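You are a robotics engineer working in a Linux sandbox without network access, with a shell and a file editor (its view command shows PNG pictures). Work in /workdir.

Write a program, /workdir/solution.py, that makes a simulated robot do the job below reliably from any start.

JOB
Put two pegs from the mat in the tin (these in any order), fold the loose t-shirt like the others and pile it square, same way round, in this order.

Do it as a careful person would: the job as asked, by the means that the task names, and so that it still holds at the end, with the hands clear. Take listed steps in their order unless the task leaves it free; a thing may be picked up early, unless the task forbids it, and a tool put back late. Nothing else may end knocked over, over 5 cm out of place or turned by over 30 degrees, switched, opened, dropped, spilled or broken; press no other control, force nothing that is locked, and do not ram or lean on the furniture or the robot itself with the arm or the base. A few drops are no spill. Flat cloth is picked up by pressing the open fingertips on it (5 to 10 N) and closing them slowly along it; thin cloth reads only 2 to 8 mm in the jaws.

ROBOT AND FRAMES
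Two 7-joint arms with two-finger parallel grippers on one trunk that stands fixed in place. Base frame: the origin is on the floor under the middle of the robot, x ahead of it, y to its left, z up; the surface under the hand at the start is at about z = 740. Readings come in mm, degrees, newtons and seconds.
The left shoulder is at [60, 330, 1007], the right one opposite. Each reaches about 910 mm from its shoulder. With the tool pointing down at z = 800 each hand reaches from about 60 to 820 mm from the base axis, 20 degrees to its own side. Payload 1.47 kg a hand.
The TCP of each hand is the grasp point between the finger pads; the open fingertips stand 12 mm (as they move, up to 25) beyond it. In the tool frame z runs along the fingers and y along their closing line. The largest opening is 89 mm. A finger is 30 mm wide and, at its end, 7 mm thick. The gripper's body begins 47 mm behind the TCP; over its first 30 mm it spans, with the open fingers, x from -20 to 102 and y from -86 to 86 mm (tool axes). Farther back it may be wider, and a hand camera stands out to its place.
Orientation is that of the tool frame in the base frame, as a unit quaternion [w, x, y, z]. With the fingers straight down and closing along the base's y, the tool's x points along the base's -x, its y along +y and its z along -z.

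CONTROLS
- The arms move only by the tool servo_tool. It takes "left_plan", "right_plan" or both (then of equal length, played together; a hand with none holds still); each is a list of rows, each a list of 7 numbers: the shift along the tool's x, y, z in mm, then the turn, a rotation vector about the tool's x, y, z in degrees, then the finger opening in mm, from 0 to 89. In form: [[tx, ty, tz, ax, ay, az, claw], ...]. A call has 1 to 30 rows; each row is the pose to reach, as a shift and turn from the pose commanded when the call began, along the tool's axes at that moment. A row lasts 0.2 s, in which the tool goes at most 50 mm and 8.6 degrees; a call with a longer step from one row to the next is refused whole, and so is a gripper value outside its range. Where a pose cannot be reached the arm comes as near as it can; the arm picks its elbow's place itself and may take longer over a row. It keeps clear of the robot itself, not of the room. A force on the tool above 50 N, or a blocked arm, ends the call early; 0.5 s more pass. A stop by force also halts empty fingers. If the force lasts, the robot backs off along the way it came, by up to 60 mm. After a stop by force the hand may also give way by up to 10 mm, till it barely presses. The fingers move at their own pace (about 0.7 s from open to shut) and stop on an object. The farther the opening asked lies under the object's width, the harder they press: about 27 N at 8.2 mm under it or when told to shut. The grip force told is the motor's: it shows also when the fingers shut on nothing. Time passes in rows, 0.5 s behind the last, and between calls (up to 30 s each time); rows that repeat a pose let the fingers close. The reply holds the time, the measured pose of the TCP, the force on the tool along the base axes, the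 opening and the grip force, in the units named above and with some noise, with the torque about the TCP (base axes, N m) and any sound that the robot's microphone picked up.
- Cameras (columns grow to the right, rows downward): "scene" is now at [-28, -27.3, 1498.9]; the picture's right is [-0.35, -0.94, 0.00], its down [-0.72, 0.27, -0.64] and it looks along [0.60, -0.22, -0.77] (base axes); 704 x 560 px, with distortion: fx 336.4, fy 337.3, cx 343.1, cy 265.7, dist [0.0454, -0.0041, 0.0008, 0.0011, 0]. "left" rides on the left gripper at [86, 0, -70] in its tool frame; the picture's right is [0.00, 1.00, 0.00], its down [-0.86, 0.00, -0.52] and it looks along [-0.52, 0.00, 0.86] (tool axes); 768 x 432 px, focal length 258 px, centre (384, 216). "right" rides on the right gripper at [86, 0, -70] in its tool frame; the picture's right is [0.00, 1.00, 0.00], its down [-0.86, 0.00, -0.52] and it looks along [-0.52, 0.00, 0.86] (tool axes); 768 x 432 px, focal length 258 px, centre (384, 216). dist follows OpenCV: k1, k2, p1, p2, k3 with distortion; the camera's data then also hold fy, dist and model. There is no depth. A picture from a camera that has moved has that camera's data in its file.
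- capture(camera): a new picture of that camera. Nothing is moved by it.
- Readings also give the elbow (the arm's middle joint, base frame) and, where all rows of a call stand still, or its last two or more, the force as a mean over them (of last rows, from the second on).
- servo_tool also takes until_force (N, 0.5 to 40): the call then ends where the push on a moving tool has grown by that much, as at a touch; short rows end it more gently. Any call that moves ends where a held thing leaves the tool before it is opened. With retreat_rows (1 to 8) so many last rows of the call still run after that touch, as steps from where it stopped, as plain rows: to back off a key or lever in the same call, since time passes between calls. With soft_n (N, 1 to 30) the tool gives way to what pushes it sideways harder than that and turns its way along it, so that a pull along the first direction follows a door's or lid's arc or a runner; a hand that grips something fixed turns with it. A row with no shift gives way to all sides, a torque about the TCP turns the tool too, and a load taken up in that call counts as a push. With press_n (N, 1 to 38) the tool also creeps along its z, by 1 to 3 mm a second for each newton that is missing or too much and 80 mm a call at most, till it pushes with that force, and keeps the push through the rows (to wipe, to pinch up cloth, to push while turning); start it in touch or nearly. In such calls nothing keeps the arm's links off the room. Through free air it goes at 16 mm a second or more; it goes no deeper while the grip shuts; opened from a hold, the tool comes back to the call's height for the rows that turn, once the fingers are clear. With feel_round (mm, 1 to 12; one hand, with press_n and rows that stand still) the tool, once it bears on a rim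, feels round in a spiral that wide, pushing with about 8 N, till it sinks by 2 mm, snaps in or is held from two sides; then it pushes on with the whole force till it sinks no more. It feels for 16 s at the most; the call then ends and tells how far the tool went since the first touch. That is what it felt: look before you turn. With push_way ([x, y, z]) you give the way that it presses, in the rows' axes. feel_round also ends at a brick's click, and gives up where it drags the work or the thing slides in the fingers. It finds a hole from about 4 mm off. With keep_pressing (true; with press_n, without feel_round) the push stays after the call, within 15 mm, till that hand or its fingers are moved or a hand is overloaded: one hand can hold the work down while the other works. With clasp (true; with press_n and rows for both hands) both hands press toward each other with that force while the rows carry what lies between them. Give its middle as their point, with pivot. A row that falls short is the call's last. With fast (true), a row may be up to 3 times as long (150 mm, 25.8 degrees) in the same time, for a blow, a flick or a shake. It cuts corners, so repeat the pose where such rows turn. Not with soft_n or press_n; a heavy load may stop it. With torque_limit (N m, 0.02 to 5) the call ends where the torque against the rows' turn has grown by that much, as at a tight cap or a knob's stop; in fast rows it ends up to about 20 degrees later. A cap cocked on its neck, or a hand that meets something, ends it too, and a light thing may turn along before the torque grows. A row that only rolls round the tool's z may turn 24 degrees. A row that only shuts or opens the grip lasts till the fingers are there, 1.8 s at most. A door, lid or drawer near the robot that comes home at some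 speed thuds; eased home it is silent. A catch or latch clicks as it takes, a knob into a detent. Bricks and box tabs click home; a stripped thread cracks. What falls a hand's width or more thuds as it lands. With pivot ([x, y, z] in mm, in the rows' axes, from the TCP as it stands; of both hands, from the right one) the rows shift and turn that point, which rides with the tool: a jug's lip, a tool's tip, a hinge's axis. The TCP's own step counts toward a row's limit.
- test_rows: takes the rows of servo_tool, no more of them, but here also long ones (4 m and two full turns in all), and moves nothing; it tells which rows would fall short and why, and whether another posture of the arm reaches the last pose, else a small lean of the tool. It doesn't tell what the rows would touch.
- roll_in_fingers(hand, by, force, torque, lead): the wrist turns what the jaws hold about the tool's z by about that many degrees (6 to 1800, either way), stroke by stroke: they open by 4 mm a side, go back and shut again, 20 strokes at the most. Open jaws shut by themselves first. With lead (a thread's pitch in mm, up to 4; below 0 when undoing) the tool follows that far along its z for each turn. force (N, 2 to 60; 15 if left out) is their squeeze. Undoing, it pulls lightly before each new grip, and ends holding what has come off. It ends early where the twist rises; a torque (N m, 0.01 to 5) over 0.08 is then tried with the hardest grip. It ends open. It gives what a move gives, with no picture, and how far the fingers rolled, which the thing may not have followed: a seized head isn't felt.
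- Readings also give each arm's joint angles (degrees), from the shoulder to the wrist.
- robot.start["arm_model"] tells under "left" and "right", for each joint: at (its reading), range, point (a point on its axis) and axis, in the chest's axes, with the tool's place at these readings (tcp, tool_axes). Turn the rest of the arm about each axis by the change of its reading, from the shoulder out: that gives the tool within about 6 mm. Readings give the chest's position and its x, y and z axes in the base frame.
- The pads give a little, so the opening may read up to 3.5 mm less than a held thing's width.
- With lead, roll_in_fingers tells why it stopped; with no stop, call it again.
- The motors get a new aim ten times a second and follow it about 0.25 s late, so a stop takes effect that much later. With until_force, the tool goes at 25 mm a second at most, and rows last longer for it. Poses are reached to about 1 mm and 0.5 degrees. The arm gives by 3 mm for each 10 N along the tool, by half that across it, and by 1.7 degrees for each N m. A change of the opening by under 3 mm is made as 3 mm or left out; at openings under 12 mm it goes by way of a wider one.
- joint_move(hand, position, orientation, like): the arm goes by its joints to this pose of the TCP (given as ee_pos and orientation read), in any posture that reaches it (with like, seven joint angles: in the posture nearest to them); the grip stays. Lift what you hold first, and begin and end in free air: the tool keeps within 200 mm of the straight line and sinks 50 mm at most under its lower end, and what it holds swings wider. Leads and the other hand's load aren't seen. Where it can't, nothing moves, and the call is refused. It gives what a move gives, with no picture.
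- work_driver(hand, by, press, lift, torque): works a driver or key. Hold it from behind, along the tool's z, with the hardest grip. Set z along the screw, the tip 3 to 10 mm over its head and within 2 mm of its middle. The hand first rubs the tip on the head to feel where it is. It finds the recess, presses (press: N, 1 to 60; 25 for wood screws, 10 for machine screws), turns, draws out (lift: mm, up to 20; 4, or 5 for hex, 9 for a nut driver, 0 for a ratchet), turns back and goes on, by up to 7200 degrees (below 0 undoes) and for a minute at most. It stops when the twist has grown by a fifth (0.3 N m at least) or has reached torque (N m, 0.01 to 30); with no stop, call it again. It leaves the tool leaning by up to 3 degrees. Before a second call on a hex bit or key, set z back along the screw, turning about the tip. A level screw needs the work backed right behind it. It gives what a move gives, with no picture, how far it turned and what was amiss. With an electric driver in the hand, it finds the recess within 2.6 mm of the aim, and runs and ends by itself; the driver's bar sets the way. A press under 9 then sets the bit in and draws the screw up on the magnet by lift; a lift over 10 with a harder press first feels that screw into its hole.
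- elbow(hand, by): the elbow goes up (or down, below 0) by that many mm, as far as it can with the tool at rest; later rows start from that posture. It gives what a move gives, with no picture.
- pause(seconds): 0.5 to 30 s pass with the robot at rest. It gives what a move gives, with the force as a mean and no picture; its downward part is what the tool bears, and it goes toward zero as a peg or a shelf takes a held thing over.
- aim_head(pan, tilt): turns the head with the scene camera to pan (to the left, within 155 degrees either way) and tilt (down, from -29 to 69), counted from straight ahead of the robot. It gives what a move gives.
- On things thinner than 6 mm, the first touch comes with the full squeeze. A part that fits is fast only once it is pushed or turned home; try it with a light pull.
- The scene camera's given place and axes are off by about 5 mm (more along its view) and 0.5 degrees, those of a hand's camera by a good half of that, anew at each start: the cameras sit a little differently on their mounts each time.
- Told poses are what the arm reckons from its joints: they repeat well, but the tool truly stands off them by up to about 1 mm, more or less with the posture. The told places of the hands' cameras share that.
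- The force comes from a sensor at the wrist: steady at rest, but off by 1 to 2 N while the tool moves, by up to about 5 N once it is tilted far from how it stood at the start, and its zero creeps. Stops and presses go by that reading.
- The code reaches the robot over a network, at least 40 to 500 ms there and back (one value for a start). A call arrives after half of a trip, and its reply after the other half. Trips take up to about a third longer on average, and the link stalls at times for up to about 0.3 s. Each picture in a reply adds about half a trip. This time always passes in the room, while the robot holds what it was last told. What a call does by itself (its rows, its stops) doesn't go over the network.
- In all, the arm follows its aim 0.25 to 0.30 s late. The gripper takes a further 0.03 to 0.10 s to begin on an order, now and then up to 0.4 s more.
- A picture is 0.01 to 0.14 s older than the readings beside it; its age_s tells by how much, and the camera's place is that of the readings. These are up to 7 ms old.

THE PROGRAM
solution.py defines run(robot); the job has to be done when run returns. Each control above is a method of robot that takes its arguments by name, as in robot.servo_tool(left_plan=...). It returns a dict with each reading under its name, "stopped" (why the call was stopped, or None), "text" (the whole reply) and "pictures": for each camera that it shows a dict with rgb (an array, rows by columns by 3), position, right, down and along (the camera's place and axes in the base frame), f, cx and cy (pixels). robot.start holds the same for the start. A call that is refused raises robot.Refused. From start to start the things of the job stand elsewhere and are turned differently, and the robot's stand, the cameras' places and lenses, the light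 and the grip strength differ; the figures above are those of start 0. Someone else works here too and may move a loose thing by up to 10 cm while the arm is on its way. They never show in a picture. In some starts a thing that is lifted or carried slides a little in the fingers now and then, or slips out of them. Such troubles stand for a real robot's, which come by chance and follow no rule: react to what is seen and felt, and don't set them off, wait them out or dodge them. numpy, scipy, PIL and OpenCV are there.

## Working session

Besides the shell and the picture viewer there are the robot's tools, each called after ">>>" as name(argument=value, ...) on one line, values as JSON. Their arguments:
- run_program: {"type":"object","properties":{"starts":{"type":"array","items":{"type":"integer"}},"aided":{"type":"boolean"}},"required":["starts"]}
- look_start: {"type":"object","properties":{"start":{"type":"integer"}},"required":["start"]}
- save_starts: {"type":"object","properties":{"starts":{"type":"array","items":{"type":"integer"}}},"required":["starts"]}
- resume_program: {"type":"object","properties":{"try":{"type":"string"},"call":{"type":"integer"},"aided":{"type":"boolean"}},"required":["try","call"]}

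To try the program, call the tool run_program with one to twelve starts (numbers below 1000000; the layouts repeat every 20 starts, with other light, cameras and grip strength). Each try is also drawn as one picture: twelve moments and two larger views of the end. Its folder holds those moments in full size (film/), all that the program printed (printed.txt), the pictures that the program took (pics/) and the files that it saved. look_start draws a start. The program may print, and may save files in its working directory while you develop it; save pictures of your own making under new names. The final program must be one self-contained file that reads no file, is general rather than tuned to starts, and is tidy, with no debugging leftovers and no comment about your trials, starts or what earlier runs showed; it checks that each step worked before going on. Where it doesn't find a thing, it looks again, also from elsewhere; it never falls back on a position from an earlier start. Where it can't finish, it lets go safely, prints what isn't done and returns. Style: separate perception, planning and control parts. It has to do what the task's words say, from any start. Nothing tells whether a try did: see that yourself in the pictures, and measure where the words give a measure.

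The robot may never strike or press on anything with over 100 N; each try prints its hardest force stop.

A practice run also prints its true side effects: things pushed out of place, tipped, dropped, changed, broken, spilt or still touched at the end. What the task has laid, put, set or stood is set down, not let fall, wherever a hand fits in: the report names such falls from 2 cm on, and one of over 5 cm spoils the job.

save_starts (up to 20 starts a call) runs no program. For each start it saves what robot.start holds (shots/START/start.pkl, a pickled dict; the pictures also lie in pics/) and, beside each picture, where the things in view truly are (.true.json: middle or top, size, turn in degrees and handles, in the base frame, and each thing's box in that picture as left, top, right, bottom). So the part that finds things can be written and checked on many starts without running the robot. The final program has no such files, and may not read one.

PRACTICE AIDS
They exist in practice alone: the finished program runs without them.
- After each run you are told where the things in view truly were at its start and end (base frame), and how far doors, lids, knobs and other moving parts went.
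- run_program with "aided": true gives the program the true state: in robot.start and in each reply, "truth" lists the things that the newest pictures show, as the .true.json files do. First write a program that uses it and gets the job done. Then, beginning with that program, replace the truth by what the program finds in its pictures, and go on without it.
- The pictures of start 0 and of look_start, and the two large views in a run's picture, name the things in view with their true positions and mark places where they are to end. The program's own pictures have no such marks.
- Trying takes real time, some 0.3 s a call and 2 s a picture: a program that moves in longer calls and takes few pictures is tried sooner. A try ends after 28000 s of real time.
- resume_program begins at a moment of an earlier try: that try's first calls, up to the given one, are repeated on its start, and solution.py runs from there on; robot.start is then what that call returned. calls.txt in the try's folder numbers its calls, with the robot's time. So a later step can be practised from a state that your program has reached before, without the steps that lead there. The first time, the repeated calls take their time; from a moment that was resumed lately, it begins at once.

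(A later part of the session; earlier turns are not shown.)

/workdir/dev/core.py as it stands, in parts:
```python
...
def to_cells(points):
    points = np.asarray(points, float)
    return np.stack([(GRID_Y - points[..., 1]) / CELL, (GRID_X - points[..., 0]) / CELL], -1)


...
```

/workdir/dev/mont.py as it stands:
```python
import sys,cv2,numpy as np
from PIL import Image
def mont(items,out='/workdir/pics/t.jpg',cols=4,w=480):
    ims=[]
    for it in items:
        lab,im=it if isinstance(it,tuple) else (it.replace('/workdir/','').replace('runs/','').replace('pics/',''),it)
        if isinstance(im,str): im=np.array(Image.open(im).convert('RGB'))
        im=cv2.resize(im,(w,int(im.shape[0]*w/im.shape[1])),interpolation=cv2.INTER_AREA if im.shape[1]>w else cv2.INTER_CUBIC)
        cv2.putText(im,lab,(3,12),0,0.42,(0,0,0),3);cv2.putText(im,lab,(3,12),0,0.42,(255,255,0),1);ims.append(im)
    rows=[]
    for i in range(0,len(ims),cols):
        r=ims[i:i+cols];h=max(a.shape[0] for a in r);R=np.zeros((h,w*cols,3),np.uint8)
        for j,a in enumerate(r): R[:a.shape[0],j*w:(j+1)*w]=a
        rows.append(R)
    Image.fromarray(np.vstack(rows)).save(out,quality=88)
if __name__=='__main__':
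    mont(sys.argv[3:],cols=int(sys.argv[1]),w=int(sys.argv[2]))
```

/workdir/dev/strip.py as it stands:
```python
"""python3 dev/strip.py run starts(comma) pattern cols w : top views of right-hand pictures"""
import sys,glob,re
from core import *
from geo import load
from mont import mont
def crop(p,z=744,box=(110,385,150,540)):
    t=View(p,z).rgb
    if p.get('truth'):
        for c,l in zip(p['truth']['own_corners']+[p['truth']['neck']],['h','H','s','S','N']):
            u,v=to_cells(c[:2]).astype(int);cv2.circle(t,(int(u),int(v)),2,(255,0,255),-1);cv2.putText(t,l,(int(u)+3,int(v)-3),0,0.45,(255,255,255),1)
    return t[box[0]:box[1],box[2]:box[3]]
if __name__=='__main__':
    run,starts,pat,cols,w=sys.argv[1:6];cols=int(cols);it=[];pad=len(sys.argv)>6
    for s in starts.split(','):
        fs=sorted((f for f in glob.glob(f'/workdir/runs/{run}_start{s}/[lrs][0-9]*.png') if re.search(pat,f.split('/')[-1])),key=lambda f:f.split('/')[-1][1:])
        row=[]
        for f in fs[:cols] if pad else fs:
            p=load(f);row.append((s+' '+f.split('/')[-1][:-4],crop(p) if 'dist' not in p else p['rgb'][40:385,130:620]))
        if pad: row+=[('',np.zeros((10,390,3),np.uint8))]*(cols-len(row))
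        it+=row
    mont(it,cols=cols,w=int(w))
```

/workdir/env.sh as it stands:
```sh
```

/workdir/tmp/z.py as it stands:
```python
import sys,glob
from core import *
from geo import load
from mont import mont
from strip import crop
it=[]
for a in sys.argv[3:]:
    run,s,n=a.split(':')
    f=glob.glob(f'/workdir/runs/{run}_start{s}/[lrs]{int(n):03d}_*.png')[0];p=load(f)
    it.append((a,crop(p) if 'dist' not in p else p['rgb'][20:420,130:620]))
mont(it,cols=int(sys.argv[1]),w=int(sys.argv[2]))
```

>>> run_program(starts=[8,9,10,11,12,13,14,15,16,17,18,19], aided=true)

```text
start 8: the program ran to its end; ended at 193 s after 113 calls; force stops 0; side effects: none; picture: runs/008_start8/film.png
truly, at the start (base frame, mm): peg middle [490.0, 29.0, 756.0], turned -76.0 degrees; tin top [600.0, 28.0, 752.0], turned -90.0 degrees; peg middle [430.0, 29.0, 756.0], turned -101.0 degrees; green t-shirt middle [506.0, -385.0, 775.0], its own corners (two of the hem, then the upper outer ends) [[587.0, -389.0, 742.0], [511.0, -408.0, 741.0], [490.0, -287.0, 741.0], [567.0, -458.0, 743.0]], the middle of its top edge [415.0, -332.0, 741.0], 17% lying open; mat middle [530.0, 28.0, 744.0], turned -90.0 degrees; tin middle [600.0, 28.0, 768.0], turned -90.0 degrees
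truly, at the end (base frame, mm): peg middle [622.0, 35.0, 760.0], turned -90.0 degrees; tin top [600.0, 28.0, 752.0], turned -90.0 degrees; peg middle [583.0, 35.0, 760.0], turned -91.0 degrees; green t-shirt middle [548.0, -768.0, 794.0], its own corners (two of the hem, then the upper outer ends) [[455.0, -766.0, 795.0], [414.0, -775.0, 796.0], [662.0, -875.0, 760.0], [520.0, -681.0, 765.0]], the middle of its top edge [635.0, -702.0, 742.0], 34% lying open; folded green t-shirt middle [509.0, -798.0, 779.0], turned -108.0 degrees; mat middle [530.0, 28.0, 744.0], turned -90.0 degrees; folded green t-shirt middle [519.0, -798.0, 758.0], turned -110.0 degrees; tin middle [600.0, 28.0, 768.0], turned -90.0 degrees; cream linen board middle [515.0, -797.0, 744.0], turned -109.0 degrees

start 9: the program ran to its end; ended at 303 s after 156 calls; force stops 0; side effects: none; picture: runs/008_start9/film.png
truly, at the start (base frame, mm): peg middle [482.0, -57.0, 756.0], turned -95.0 degrees; tin top [586.0, -92.0, 752.0], turned -109.0 degrees; peg middle [425.0, -37.0, 756.0], turned -120.0 degrees; green t-shirt middle [506.0, -385.0, 775.0], its own corners (two of the hem, then the upper outer ends) [[587.0, -389.0, 742.0], [511.0, -408.0, 741.0], [490.0, -287.0, 741.0], [567.0, -458.0, 743.0]], the middle of its top edge [415.0, -332.0, 741.0], 17% lying open; mat middle [520.0, -69.0, 744.0], turned -109.0 degrees; folded green t-shirt middle [488.0, -767.0, 779.0], turned -95.0 degrees; folded green t-shirt middle [497.0, -768.0, 758.0], turned -97.0 degrees; tin middle [586.0, -92.0, 768.0], turned -109.0 degrees; cream linen board middle [493.0, -765.0, 744.0], turned -96.0 degrees
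truly, at the end (base frame, mm): peg middle [754.0, -174.0, 757.0], turned -124.0 degrees; tin top [710.0, -150.0, 758.0], turned -126.0 degrees; green t-shirt middle [418.0, -396.0, 746.0], its own corners (two of the hem, then the upper outer ends) [[358.0, -113.0, 742.0], [545.0, -386.0, 748.0], [384.0, -614.0, 760.0], [606.0, -248.0, 741.0]], the middle of its top edge [537.0, -523.0, 742.0], 59% lying open; mat middle [519.0, -70.0, 744.0], turned -109.0 degrees; folded green t-shirt middle [489.0, -769.0, 779.0], turned -94.0 degrees; folded green t-shirt middle [498.0, -770.0, 758.0], turned -97.0 degrees; cream linen board middle [494.0, -765.0, 744.0], turned -96.0 degrees; tin middle [713.0, -151.0, 774.0], turned -126.0 degrees
~~~~~~~~~^^^^^^^^^^^^^^^^^^^^
  File "/workdir/dev/spy.py", line 26, in servo_tool
    if time.time()-s.t0>s.limit: raise TimeoutError
                                 ^^^^^^^^^^^^^^^^^^
TimeoutError

start 10: the program ran to its end; ended at 302 s after 151 calls; force stops 0; side effects: none; picture: runs/008_start10/film.png
truly, at the start (base frame, mm): peg middle [464.0, -16.0, 756.0], turned -71.0 degrees; tin top [574.0, -6.0, 752.0], turned -85.0 degrees; peg middle [405.0, -21.0, 756.0], turned -96.0 degrees; green t-shirt middle [524.0, -365.0, 775.0], its own corners (two of the hem, then the upper outer ends) [[444.0, -360.0, 742.0], [519.0, -342.0, 741.0], [541.0, -463.0, 741.0], [463.0, -292.0, 743.0]], the middle of its top edge [615.0, -418.0, 741.0], 17% lying open; tin middle [574.0, -6.0, 768.0], turned -85.0 degrees; mat middle [504.0, -12.0, 744.0], turned -85.0 degrees
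truly, at the end (base frame, mm): peg middle [593.0, -3.0, 760.0], turned -86.0 degrees; tin top [574.0, -7.0, 752.0], turned -85.0 degrees; peg middle [554.0, -7.0, 760.0], turned -84.0 degrees; green t-shirt middle [512.0, -764.0, 807.0], its own corners (two of the hem, then the upper outer ends) [[575.0, -715.0, 793.0], [601.0, -827.0, 791.0], [626.0, -756.0, 771.0], [581.0, -642.0, 774.0]], the middle of its top edge [552.0, -768.0, 795.0], 29% lying open; folded green t-shirt middle [482.0, -770.0, 779.0], turned -76.0 degrees; mat middle [505.0, -13.0, 744.0], turned -85.0 degrees; folded green t-shirt middle [493.0, -757.0, 758.0], turned -78.0 degrees; tin middle [574.0, -7.0, 768.0], turned -85.0 degrees; cream linen board middle [490.0, -765.0, 744.0], turned -77.0 degrees

start 11: the program ran to its end; ended at 196 s after 105 calls; force stops 0; side effects: none; picture: runs/008_start11/film.png
truly, at the start (base frame, mm): peg middle [384.0, -70.0, 756.0], turned -103.0 degrees; tin top [554.0, -77.0, 752.0], turned -92.0 degrees; peg middle [444.0, -72.0, 756.0], turned -78.0 degrees; green t-shirt middle [524.0, -365.0, 775.0], its own corners (two of the hem, then the upper outer ends) [[444.0, -360.0, 742.0], [519.0, -342.0, 741.0], [541.0, -463.0, 741.0], [463.0, -292.0, 743.0]], the middle of its top edge [615.0, -418.0, 741.0], 17% lying open; tin middle [554.0, -77.0, 768.0], turned -92.0 degrees; mat middle [484.0, -74.0, 744.0], turned -92.0 degrees; folded green t-shirt middle [508.0, -796.0, 779.0], turned -71.0 degrees; folded green t-shirt middle [517.0, -783.0, 758.0], turned -74.0 degrees; cream linen board middle [512.0, -792.0, 744.0], turned -72.0 degrees
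truly, at the end (base frame, mm): peg middle [573.0, -76.0, 760.0], turned -90.0 degrees; tin top [554.0, -77.0, 752.0], turned -92.0 degrees; peg middle [534.0, -73.0, 760.0], turned -93.0 degrees; green t-shirt middle [521.0, -729.0, 802.0], its own corners (two of the hem, then the upper outer ends) [[484.0, -747.0, 803.0], [406.0, -827.0, 791.0], [593.0, -643.0, 799.0], [566.0, -643.0, 795.0]], the middle of its top edge [557.0, -624.0, 743.0], 26% lying open; folded green t-shirt middle [508.0, -796.0, 779.0], turned -71.0 degrees; folded green t-shirt middle [517.0, -783.0, 758.0], turned -74.0 degrees; mat middle [484.0, -74.0, 744.0], turned -92.0 degrees; cream linen board middle [512.0, -792.0, 744.0], turned -72.0 degrees; tin middle [554.0, -77.0, 768.0], turned -92.0 degrees

start 12: the program ran to its end; ended at 290 s after 142 calls; force stops 0; side effects: te tee is still touched; picture: runs/008_start12/film.png
truly, at the start (base frame, mm): peg middle [382.0, -42.0, 756.0], turned -91.0 degrees; tin top [549.0, -13.0, 752.0], turned -80.0 degrees; peg middle [441.0, -32.0, 756.0], turned -66.0 degrees; green t-shirt middle [524.0, -365.0, 775.0], its own corners (two of the hem, then the upper outer ends) [[444.0, -360.0, 742.0], [519.0, -342.0, 741.0], [541.0, -463.0, 741.0], [463.0, -292.0, 743.0]], the middle of its top edge [615.0, -418.0, 741.0], 17% lying open; tin middle [549.0, -13.0, 768.0], turned -80.0 degrees; mat middle [480.0, -25.0, 744.0], turned -80.0 degrees
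truly, at the end (base frame, mm): peg middle [568.0, -9.0, 760.0], turned -81.0 degrees; tin top [550.0, -13.0, 752.0], turned -80.0 degrees; peg middle [530.0, -15.0, 760.0], turned -81.0 degrees; green t-shirt middle [419.0, -318.0, 746.0], its own corners (two of the hem, then the upper outer ends) [[600.0, -110.0, 742.0], [627.0, -457.0, 742.0], [372.0, -489.0, 760.0], [392.0, -80.0, 753.0]], the middle of its top edge [466.0, -352.0, 746.0], 64% lying open; tin middle [550.0, -13.0, 768.0], turned -80.0 degrees; mat middle [481.0, -25.0, 744.0], turned -80.0 degrees; folded green t-shirt middle [530.0, -807.0, 758.0], turned -77.0 degrees; cream linen board middle [525.0, -816.0, 744.0], turned -75.0 degrees; folded green t-shirt middle [520.0, -820.0, 779.0], turned -74.0 degrees; napkin middle [824.0, -815.0, 759.0], its own corners [[815.0, -798.0, 741.0], [761.0, -888.0, 747.0], [861.0, -955.0, 743.0], [903.0, -736.0, 741.0]], 35% lying open
~~~~~~~~~^^^^^^^^^^^^^^^^^^^^
  File "/workdir/dev/spy.py", line 26, in servo_tool
    if time.time()-s.t0>s.limit: raise TimeoutError
                                 ^^^^^^^^^^^^^^^^^^
TimeoutError

start 13: the program ran to its end; ended at 210 s after 113 calls; force stops 0; side effects: none; picture: runs/008_start13/film.png
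truly, at the start (base frame, mm): peg middle [421.0, -114.0, 756.0], turned -100.0 degrees; tin top [591.0, -110.0, 752.0], turned -89.0 degrees; peg middle [481.0, -112.0, 756.0], turned -75.0 degrees; green t-shirt middle [506.0, -385.0, 775.0], its own corners (two of the hem, then the upper outer ends) [[587.0, -389.0, 742.0], [511.0, -408.0, 741.0], [490.0, -287.0, 741.0], [567.0, -458.0, 743.0]], the middle of its top edge [415.0, -332.0, 741.0], 17% lying open; mat middle [521.0, -111.0, 744.0], turned -89.0 degrees; folded green t-shirt middle [565.0, -767.0, 779.0], turned -90.0 degrees; tin middle [591.0, -110.0, 768.0], turned -89.0 degrees; folded green t-shirt middle [574.0, -764.0, 758.0], turned -92.0 degrees; cream linen board middle [571.0, -765.0, 744.0], turned -91.0 degrees
truly, at the end (base frame, mm): peg middle [606.0, -115.0, 760.0], turned -83.0 degrees; tin top [588.0, -116.0, 752.0], turned -85.0 degrees; peg middle [568.0, -117.0, 760.0], turned -84.0 degrees; green t-shirt middle [612.0, -733.0, 815.0], its own corners (two of the hem, then the upper outer ends) [[595.0, -672.0, 809.0], [548.0, -737.0, 809.0], [605.0, -703.0, 794.0], [701.0, -660.0, 765.0]], the middle of its top edge [589.0, -654.0, 774.0], 18% lying open; folded green t-shirt middle [560.0, -768.0, 779.0], turned -90.0 degrees; folded green t-shirt middle [569.0, -765.0, 758.0], turned -93.0 degrees; cream linen board middle [571.0, -765.0, 744.0], turned -91.0 degrees; mat middle [518.0, -123.0, 744.0], turned -85.0 degrees; tin middle [588.0, -116.0, 768.0], turned -85.0 degrees

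start 14: the program ran to its end; ended at 211 s after 115 calls; force stops 0; side effects: none; picture: runs/008_start14/film.png
truly, at the start (base frame, mm): peg middle [460.0, -24.0, 756.0], turned -88.0 degrees; tin top [626.0, 14.0, 752.0], turned -77.0 degrees; peg middle [518.0, -11.0, 756.0], turned -63.0 degrees; green t-shirt middle [506.0, -385.0, 775.0], its own corners (two of the hem, then the upper outer ends) [[587.0, -389.0, 742.0], [511.0, -408.0, 741.0], [490.0, -287.0, 741.0], [567.0, -458.0, 743.0]], the middle of its top edge [415.0, -332.0, 741.0], 17% lying open; mat middle [557.0, -2.0, 744.0], turned -77.0 degrees; tin middle [626.0, 14.0, 768.0], turned -77.0 degrees
truly, at the end (base frame, mm): peg middle [650.0, 14.0, 760.0], turned -77.0 degrees; tin top [626.0, 14.0, 752.0], turned -77.0 degrees; peg middle [599.0, 12.0, 760.0], turned -78.0 degrees; green t-shirt middle [502.0, -775.0, 809.0], its own corners (two of the hem, then the upper outer ends) [[550.0, -781.0, 794.0], [545.0, -803.0, 800.0], [587.0, -848.0, 797.0], [620.0, -722.0, 791.0]], the middle of its top edge [605.0, -795.0, 795.0], 26% lying open; folded green t-shirt middle [489.0, -776.0, 779.0], turned -106.0 degrees; folded green t-shirt middle [498.0, -777.0, 758.0], turned -109.0 degrees; mat middle [558.0, -2.0, 744.0], turned -77.0 degrees; cream linen board middle [495.0, -775.0, 744.0], turned -107.0 degrees; tin middle [626.0, 14.0, 768.0], turned -77.0 degrees

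start 15: the program ran to its end; ended at 293 s after 132 calls; force stops 0; side effects: te tee is still touched; picture: runs/008_start15/film.png
truly, at the start (base frame, mm): peg middle [453.0, 11.0, 756.0], turned -92.0 degrees; tin top [559.0, -20.0, 752.0], turned -106.0 degrees; peg middle [396.0, 28.0, 756.0], turned -117.0 degrees; green t-shirt middle [506.0, -385.0, 775.0], its own corners (two of the hem, then the upper outer ends) [[587.0, -389.0, 742.0], [511.0, -408.0, 741.0], [490.0, -287.0, 741.0], [567.0, -458.0, 743.0]], the middle of its top edge [415.0, -332.0, 741.0], 17% lying open; mat middle [492.0, -1.0, 744.0], turned -106.0 degrees; tin middle [559.0, -20.0, 768.0], turned -106.0 degrees
truly, at the end (base frame, mm): peg middle [572.0, -29.0, 760.0], turned -106.0 degrees; tin top [559.0, -20.0, 752.0], turned -106.0 degrees; peg middle [536.0, -16.0, 760.0], turned -107.0 degrees; green t-shirt middle [420.0, -233.0, 1062.0], its own corners (two of the hem, then the upper outer ends) [[315.0, -221.0, 958.0], [395.0, -291.0, 1168.0], [446.0, -298.0, 1039.0], [395.0, -159.0, 829.0]], the middle of its top edge [419.0, -268.0, 946.0], 12% lying open; mat middle [492.0, -1.0, 744.0], turned -106.0 degrees; tin middle [559.0, -20.0, 768.0], turned -106.0 degrees
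~~~~~~~~~^^^^^^^^^^^^^^^^^^^^
  File "/workdir/dev/spy.py", line 26, in servo_tool
    if time.time()-s.t0>s.limit: raise TimeoutError
                                 ^^^^^^^^^^^^^^^^^^
TimeoutError

start 16: the program ran to its end; ended at 281 s after 148 calls; force stops 0; side effects: te tee is still touched; picture: runs/008_start16/film.png
truly, at the start (base frame, mm): peg middle [503.0, -19.0, 756.0], turned -78.0 degrees; tin top [612.0, -23.0, 752.0], turned -92.0 degrees; peg middle [443.0, -17.0, 756.0], turned -103.0 degrees; green t-shirt middle [524.0, -365.0, 775.0], its own corners (two of the hem, then the upper outer ends) [[444.0, -360.0, 742.0], [519.0, -342.0, 741.0], [541.0, -463.0, 741.0], [463.0, -292.0, 743.0]], the middle of its top edge [615.0, -418.0, 741.0], 17% lying open; mat middle [543.0, -20.0, 744.0], turned -92.0 degrees; tin middle [612.0, -23.0, 768.0], turned -92.0 degrees
truly, at the end (base frame, mm): peg middle [630.0, -22.0, 760.0], turned -92.0 degrees; tin top [613.0, -23.0, 752.0], turned -92.0 degrees; peg middle [589.0, -20.0, 760.0], turned -90.0 degrees; green t-shirt middle [447.0, -447.0, 796.0], its own corners (two of the hem, then the upper outer ends) [[434.0, -362.0, 790.0], [440.0, -235.0, 742.0], [483.0, -340.0, 741.0], [473.0, -520.0, 981.0]], the middle of its top edge [417.0, -479.0, 766.0], 27% lying open; mat middle [543.0, -21.0, 744.0], turned -92.0 degrees; tin middle [613.0, -23.0, 768.0], turned -92.0 degrees; folded green t-shirt middle [527.0, -830.0, 779.0], turned -78.0 degrees; folded green t-shirt middle [538.0, -817.0, 758.0], turned -80.0 degrees; cream linen board middle [532.0, -826.0, 744.0], turned -79.0 degrees
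~~~~~~~~~^^^^^^^^^^^^^^^^^^^^
  File "/workdir/dev/spy.py", line 26, in servo_tool
    if time.time()-s.t0>s.limit: raise TimeoutError
                                 ^^^^^^^^^^^^^^^^^^
TimeoutError

start 17: the program ran to its end; ended at 301 s after 161 calls; force stops 0; side effects: te tee is still touched; picture: runs/008_start17/film.png
truly, at the start (base frame, mm): peg middle [516.0, -81.0, 756.0], turned -61.0 degrees; tin top [623.0, -52.0, 752.0], turned -75.0 degrees; peg middle [459.0, -97.0, 756.0], turned -86.0 degrees; green t-shirt middle [524.0, -365.0, 775.0], its own corners (two of the hem, then the upper outer ends) [[444.0, -360.0, 742.0], [519.0, -342.0, 741.0], [541.0, -463.0, 741.0], [463.0, -292.0, 743.0]], the middle of its top edge [615.0, -418.0, 741.0], 17% lying open; mat middle [555.0, -70.0, 744.0], turned -75.0 degrees; tin middle [623.0, -52.0, 768.0], turned -75.0 degrees
truly, at the end (base frame, mm): peg middle [625.0, -57.0, 760.0], turned -78.0 degrees; tin top [611.0, -59.0, 752.0], turned -75.0 degrees; peg middle [588.0, -64.0, 760.0], turned -75.0 degrees; green t-shirt middle [479.0, -328.0, 775.0], its own corners (two of the hem, then the upper outer ends) [[495.0, -311.0, 757.0], [570.0, -283.0, 743.0], [434.0, -394.0, 741.0], [389.0, -298.0, 747.0]], the middle of its top edge [453.0, -341.0, 744.0], 16% lying open; mat middle [543.0, -76.0, 744.0], turned -75.0 degrees; tin middle [611.0, -59.0, 768.0], turned -75.0 degrees; folded green t-shirt middle [518.0, -756.0, 758.0], turned -80.0 degrees; folded green t-shirt middle [507.0, -769.0, 779.0], turned -78.0 degrees; cream linen board middle [512.0, -765.0, 744.0], turned -79.0 degrees
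~~~~~~~~~^^^^^^^^^^^^^^^^^^^^
  File "/workdir/dev/spy.py", line 26, in servo_tool
    if time.time()-s.t0>s.limit: raise TimeoutError
                                 ^^^^^^^^^^^^^^^^^^
TimeoutError

start 18: the program ran to its end; ended at 204 s after 113 calls; force stops 0; side effects: none; picture: runs/008_start18/film.png
truly, at the start (base frame, mm): peg middle [450.0, -55.0, 756.0], turned -80.0 degrees; tin top [560.0, -63.0, 752.0], turned -94.0 degrees; peg middle [390.0, -51.0, 756.0], turned -105.0 degrees; green t-shirt middle [506.0, -385.0, 775.0], its own corners (two of the hem, then the upper outer ends) [[587.0, -389.0, 742.0], [511.0, -408.0, 741.0], [490.0, -287.0, 741.0], [567.0, -458.0, 743.0]], the middle of its top edge [415.0, -332.0, 741.0], 17% lying open; tin middle [560.0, -63.0, 768.0], turned -94.0 degrees; mat middle [490.0, -58.0, 744.0], turned -94.0 degrees; folded green t-shirt middle [463.0, -753.0, 779.0], turned -91.0 degrees; folded green t-shirt middle [472.0, -751.0, 758.0], turned -94.0 degrees; cream linen board middle [469.0, -751.0, 744.0], turned -92.0 degrees
truly, at the end (base frame, mm): peg middle [573.0, -66.0, 760.0], turned -94.0 degrees; tin top [560.0, -63.0, 752.0], turned -94.0 degrees; peg middle [535.0, -66.0, 760.0], turned -95.0 degrees; green t-shirt middle [507.0, -717.0, 803.0], its own corners (two of the hem, then the upper outer ends) [[459.0, -715.0, 814.0], [366.0, -737.0, 804.0], [546.0, -672.0, 798.0], [651.0, -600.0, 741.0]], the middle of its top edge [529.0, -634.0, 763.0], 28% lying open; folded green t-shirt middle [463.0, -753.0, 779.0], turned -91.0 degrees; mat middle [490.0, -58.0, 744.0], turned -94.0 degrees; folded green t-shirt middle [472.0, -751.0, 758.0], turned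 -94.0 degrees; cream linen board middle [469.0, -751.0, 744.0], turned -92.0 degrees; tin middle [560.0, -63.0, 768.0], turned -94.0 degrees

start 19: the program ran to its end; ended at 308 s after 154 calls; force stops 1, the hardest at 50 N; side effects: te tin is still touched; te tee is still touched; picture: runs/008_start19/film.png
truly, at the start (base frame, mm): peg middle [409.0, -8.0, 756.0], turned -107.0 degrees; tin top [578.0, -26.0, 752.0], turned -96.0 degrees; peg middle [469.0, -14.0, 756.0], turned -82.0 degrees; green t-shirt middle [524.0, -365.0, 775.0], its own corners (two of the hem, then the upper outer ends) [[444.0, -360.0, 742.0], [519.0, -342.0, 741.0], [541.0, -463.0, 741.0], [463.0, -292.0, 743.0]], the middle of its top edge [615.0, -418.0, 741.0], 17% lying open; mat middle [509.0, -19.0, 744.0], turned -96.0 degrees; tin middle [578.0, -26.0, 768.0], turned -96.0 degrees
truly, at the end (base frame, mm): peg middle [425.0, -33.0, 756.0], turned -120.0 degrees; tin top [796.0, -119.0, 744.0], turned -130.0 degrees; peg middle [469.0, -15.0, 756.0], turned -82.0 degrees; green t-shirt middle [517.0, -340.0, 746.0], its own corners (two of the hem, then the upper outer ends) [[757.0, -179.0, 777.0], [754.0, -481.0, 766.0], [394.0, -496.0, 741.0], [417.0, -161.0, 745.0]], the middle of its top edge [302.0, -349.0, 742.0], 91% lying open; tin middle [796.0, -119.0, 760.0], turned -130.0 degrees; mat middle [509.0, -19.0, 744.0], turned -96.0 degrees; napkin middle [824.0, -815.0, 759.0], its own corners [[815.0, -798.0, 741.0], [761.0, -888.0, 747.0], [861.0, -955.0, 743.0], [903.0, -736.0, 741.0]], 35% lying open; folded green t-shirt middle [539.0, -812.0, 758.0], turned -80.0 degrees; cream linen board middle [533.0, -821.0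, 744.0], turned -78.0 degrees; folded green t-shirt middle [528.0, -825.0, 779.0], turned -77.0 degrees
~~~~~~~~~^^^^^^^^^^^^^^^^^^^^
  File "/workdir/dev/spy.py", line 26, in servo_tool
    if time.time()-s.t0>s.limit: raise TimeoutError
                                 ^^^^^^^^^^^^^^^^^^
TimeoutError
```

```bash
cd /workdir; . ./env.sh; python3 dev/strip.py 008 8,10,11,13,14,18 'r.*(spread|fold_sides|carry)' 10 198 pad
```

```text
(no output)
```

View /workdir/pics/t.jpg

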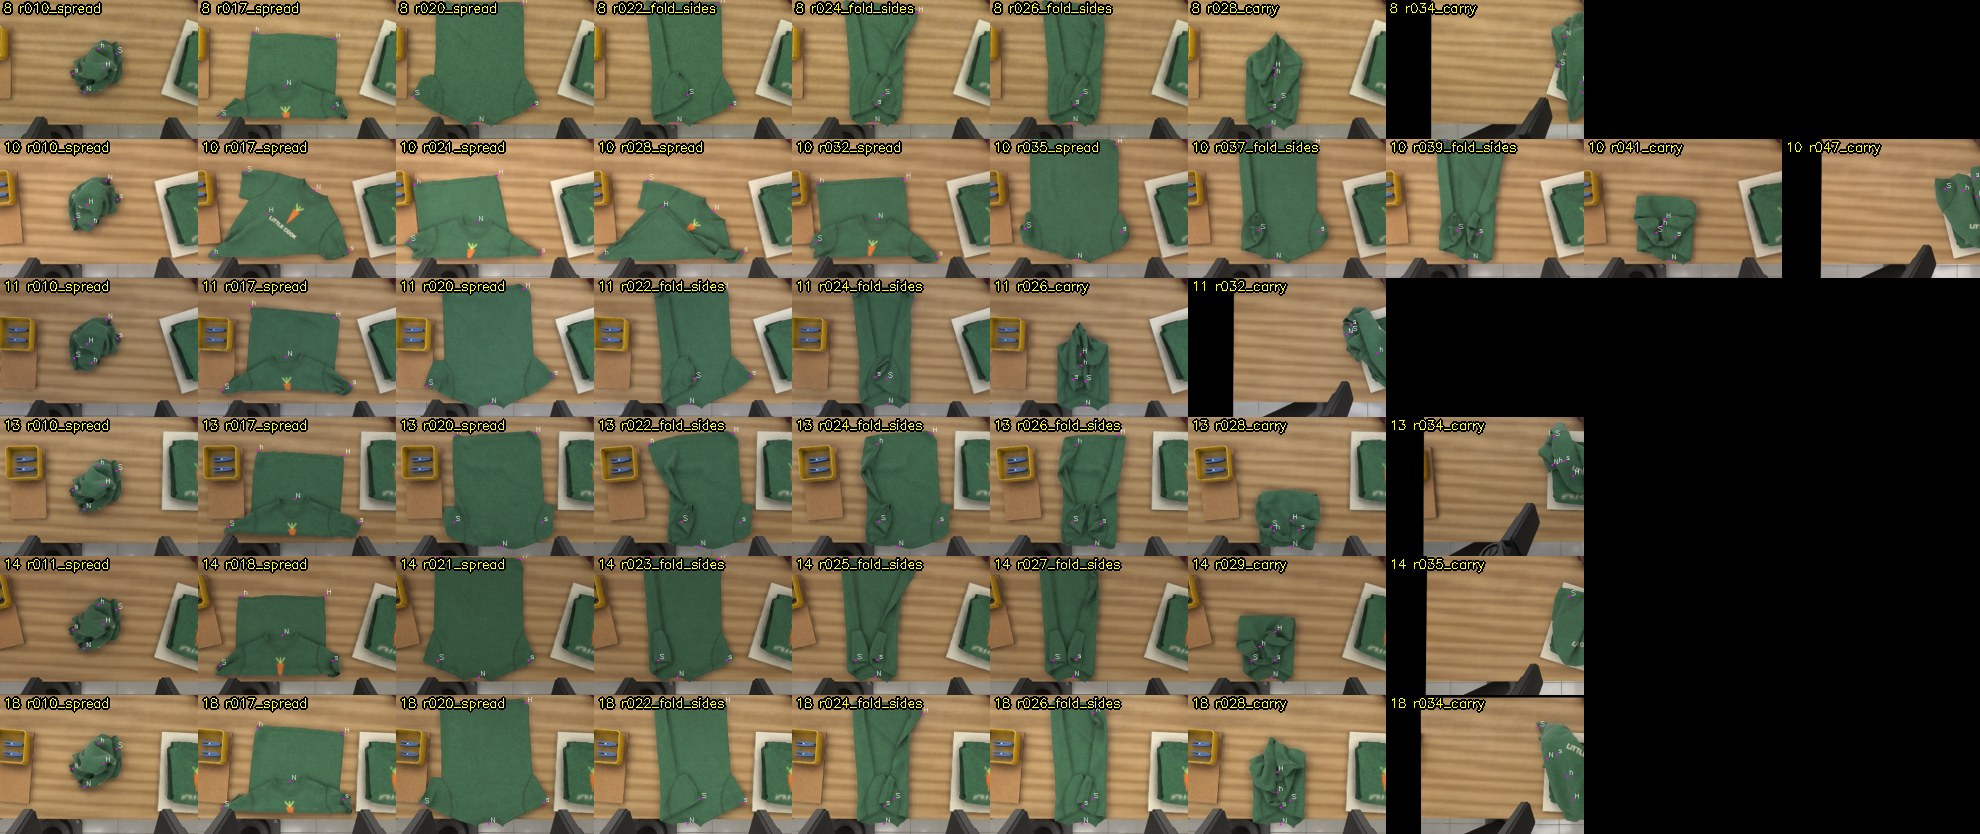

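```bash
cd /workdir; . ./env.sh; python3 - <<'E'
s=open('dev/strip.py').read()
s=s.replace("def crop(p,z=744,box=(110,385,150,540)):\n","def crop(p,z=744,box=None):\n    if box is None:\n        box=(80,390,170,490)\n        if p['position'][1]<-600: c=to_cells(p['position'][:2]).astype(int);box=(max(c[1]-150,0),c[1]+110,c[0]-130,c[0]+130);z=800\n")
open('dev/strip.py','w').write(s)
E
python3 tmp/z.py 5 396 008:8:{20,22,26,28,34} 008:11:{20,22,24,26,32} 008:14:{21,23,27,29,35} 008:10:{35,37,39,41,47}
```

```text
(no output)
```

View /workdir/pics/t.jpg

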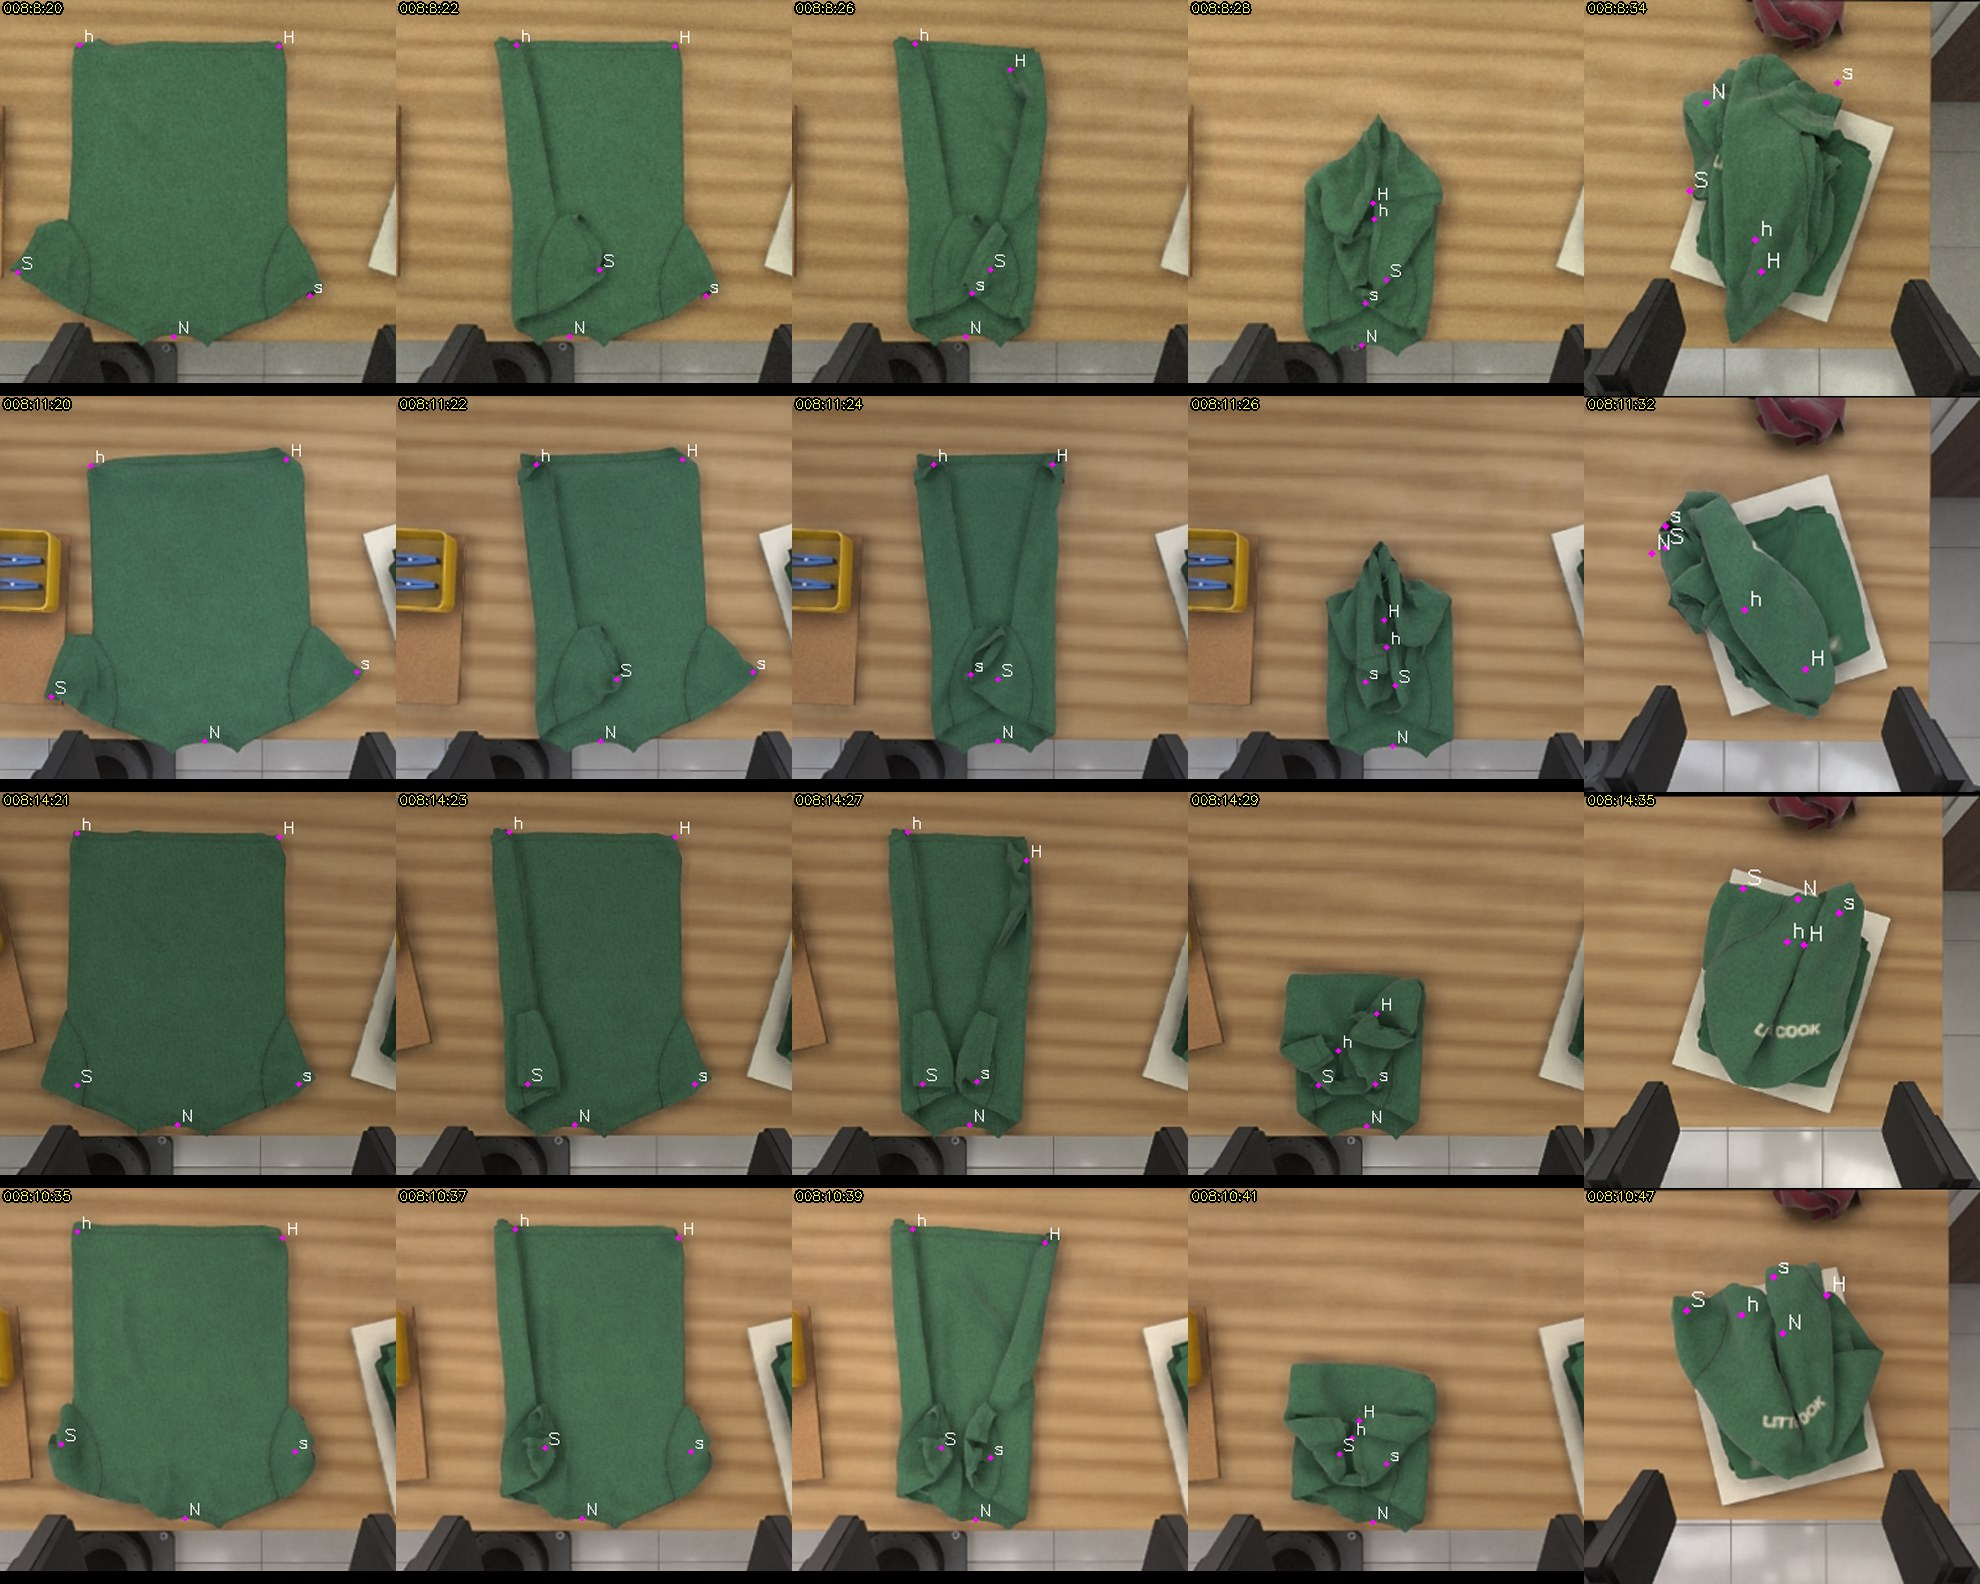

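```bash
cd /workdir; . ./env.sh; python3 dev/strip.py 008 9,12,15,16,17,19 'r.*(spread|fold_sides|carry)' 10 198 pad; for s in 9 12 15 16 17 19 10; do echo == $s; grep -E "PRINT|stopped|reach [0-9]" runs/008_start$s/log.txt | grep -v "until_force.*force on the tool changed\|left_reach" | sed -E 's/ q \[[^]]*\]//g' | cut -c1-220 | head -9; done
```

```text
== 9
== 12
== 15
[555|96.8|c48] spread.lay_stretched 16 until_force l [479,-76,1153] gap 5.1 F [-0.3,-0.1,-0.7]; r [480,-574,1155] gap 0.0 F [-0.3,-0.4,-0.2]; stopped in row 9 (right hand): the held thing left the tool; the commanded pos
[561|96.8|c49] PRINT Spreading the shirt again: something slipped out of the fingers
[2816|263.8|c120] PRINT Spreading the shirt again: the left hand caught no cloth
== 16
== 17
[1848|182.4|c102] PRINT Spreading the shirt again: something slipped out of the fingers
[3158|292.1|c157] PRINT Spreading the shirt again: the hanging end did not come to lie on the table
== 19
[21|16.8|c8] PRINT Trying a peg again: a finger came down on something
[78|48.5|c35] PRINT Not done: the pegs are not both in the tin.
[1166|137.5|c76] lay_by_hem.pinch 3 l [597,-91,778] gap 28.0 F [-1.1,0.1,3.9]; r [626,-407,776] gap 28.0 F [0.2,0.0,-0.2]; stopped in row 3 (left hand): the force on the tool passed its limit at 50 N (the readings
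[1166|137.5|c76] PRINT Spreading the shirt again: stopped in row 3 (left hand): the force on the tool passed its limit at 50 N (the readings are from after the stop); the commanded pose is now the measured one
== 10
```

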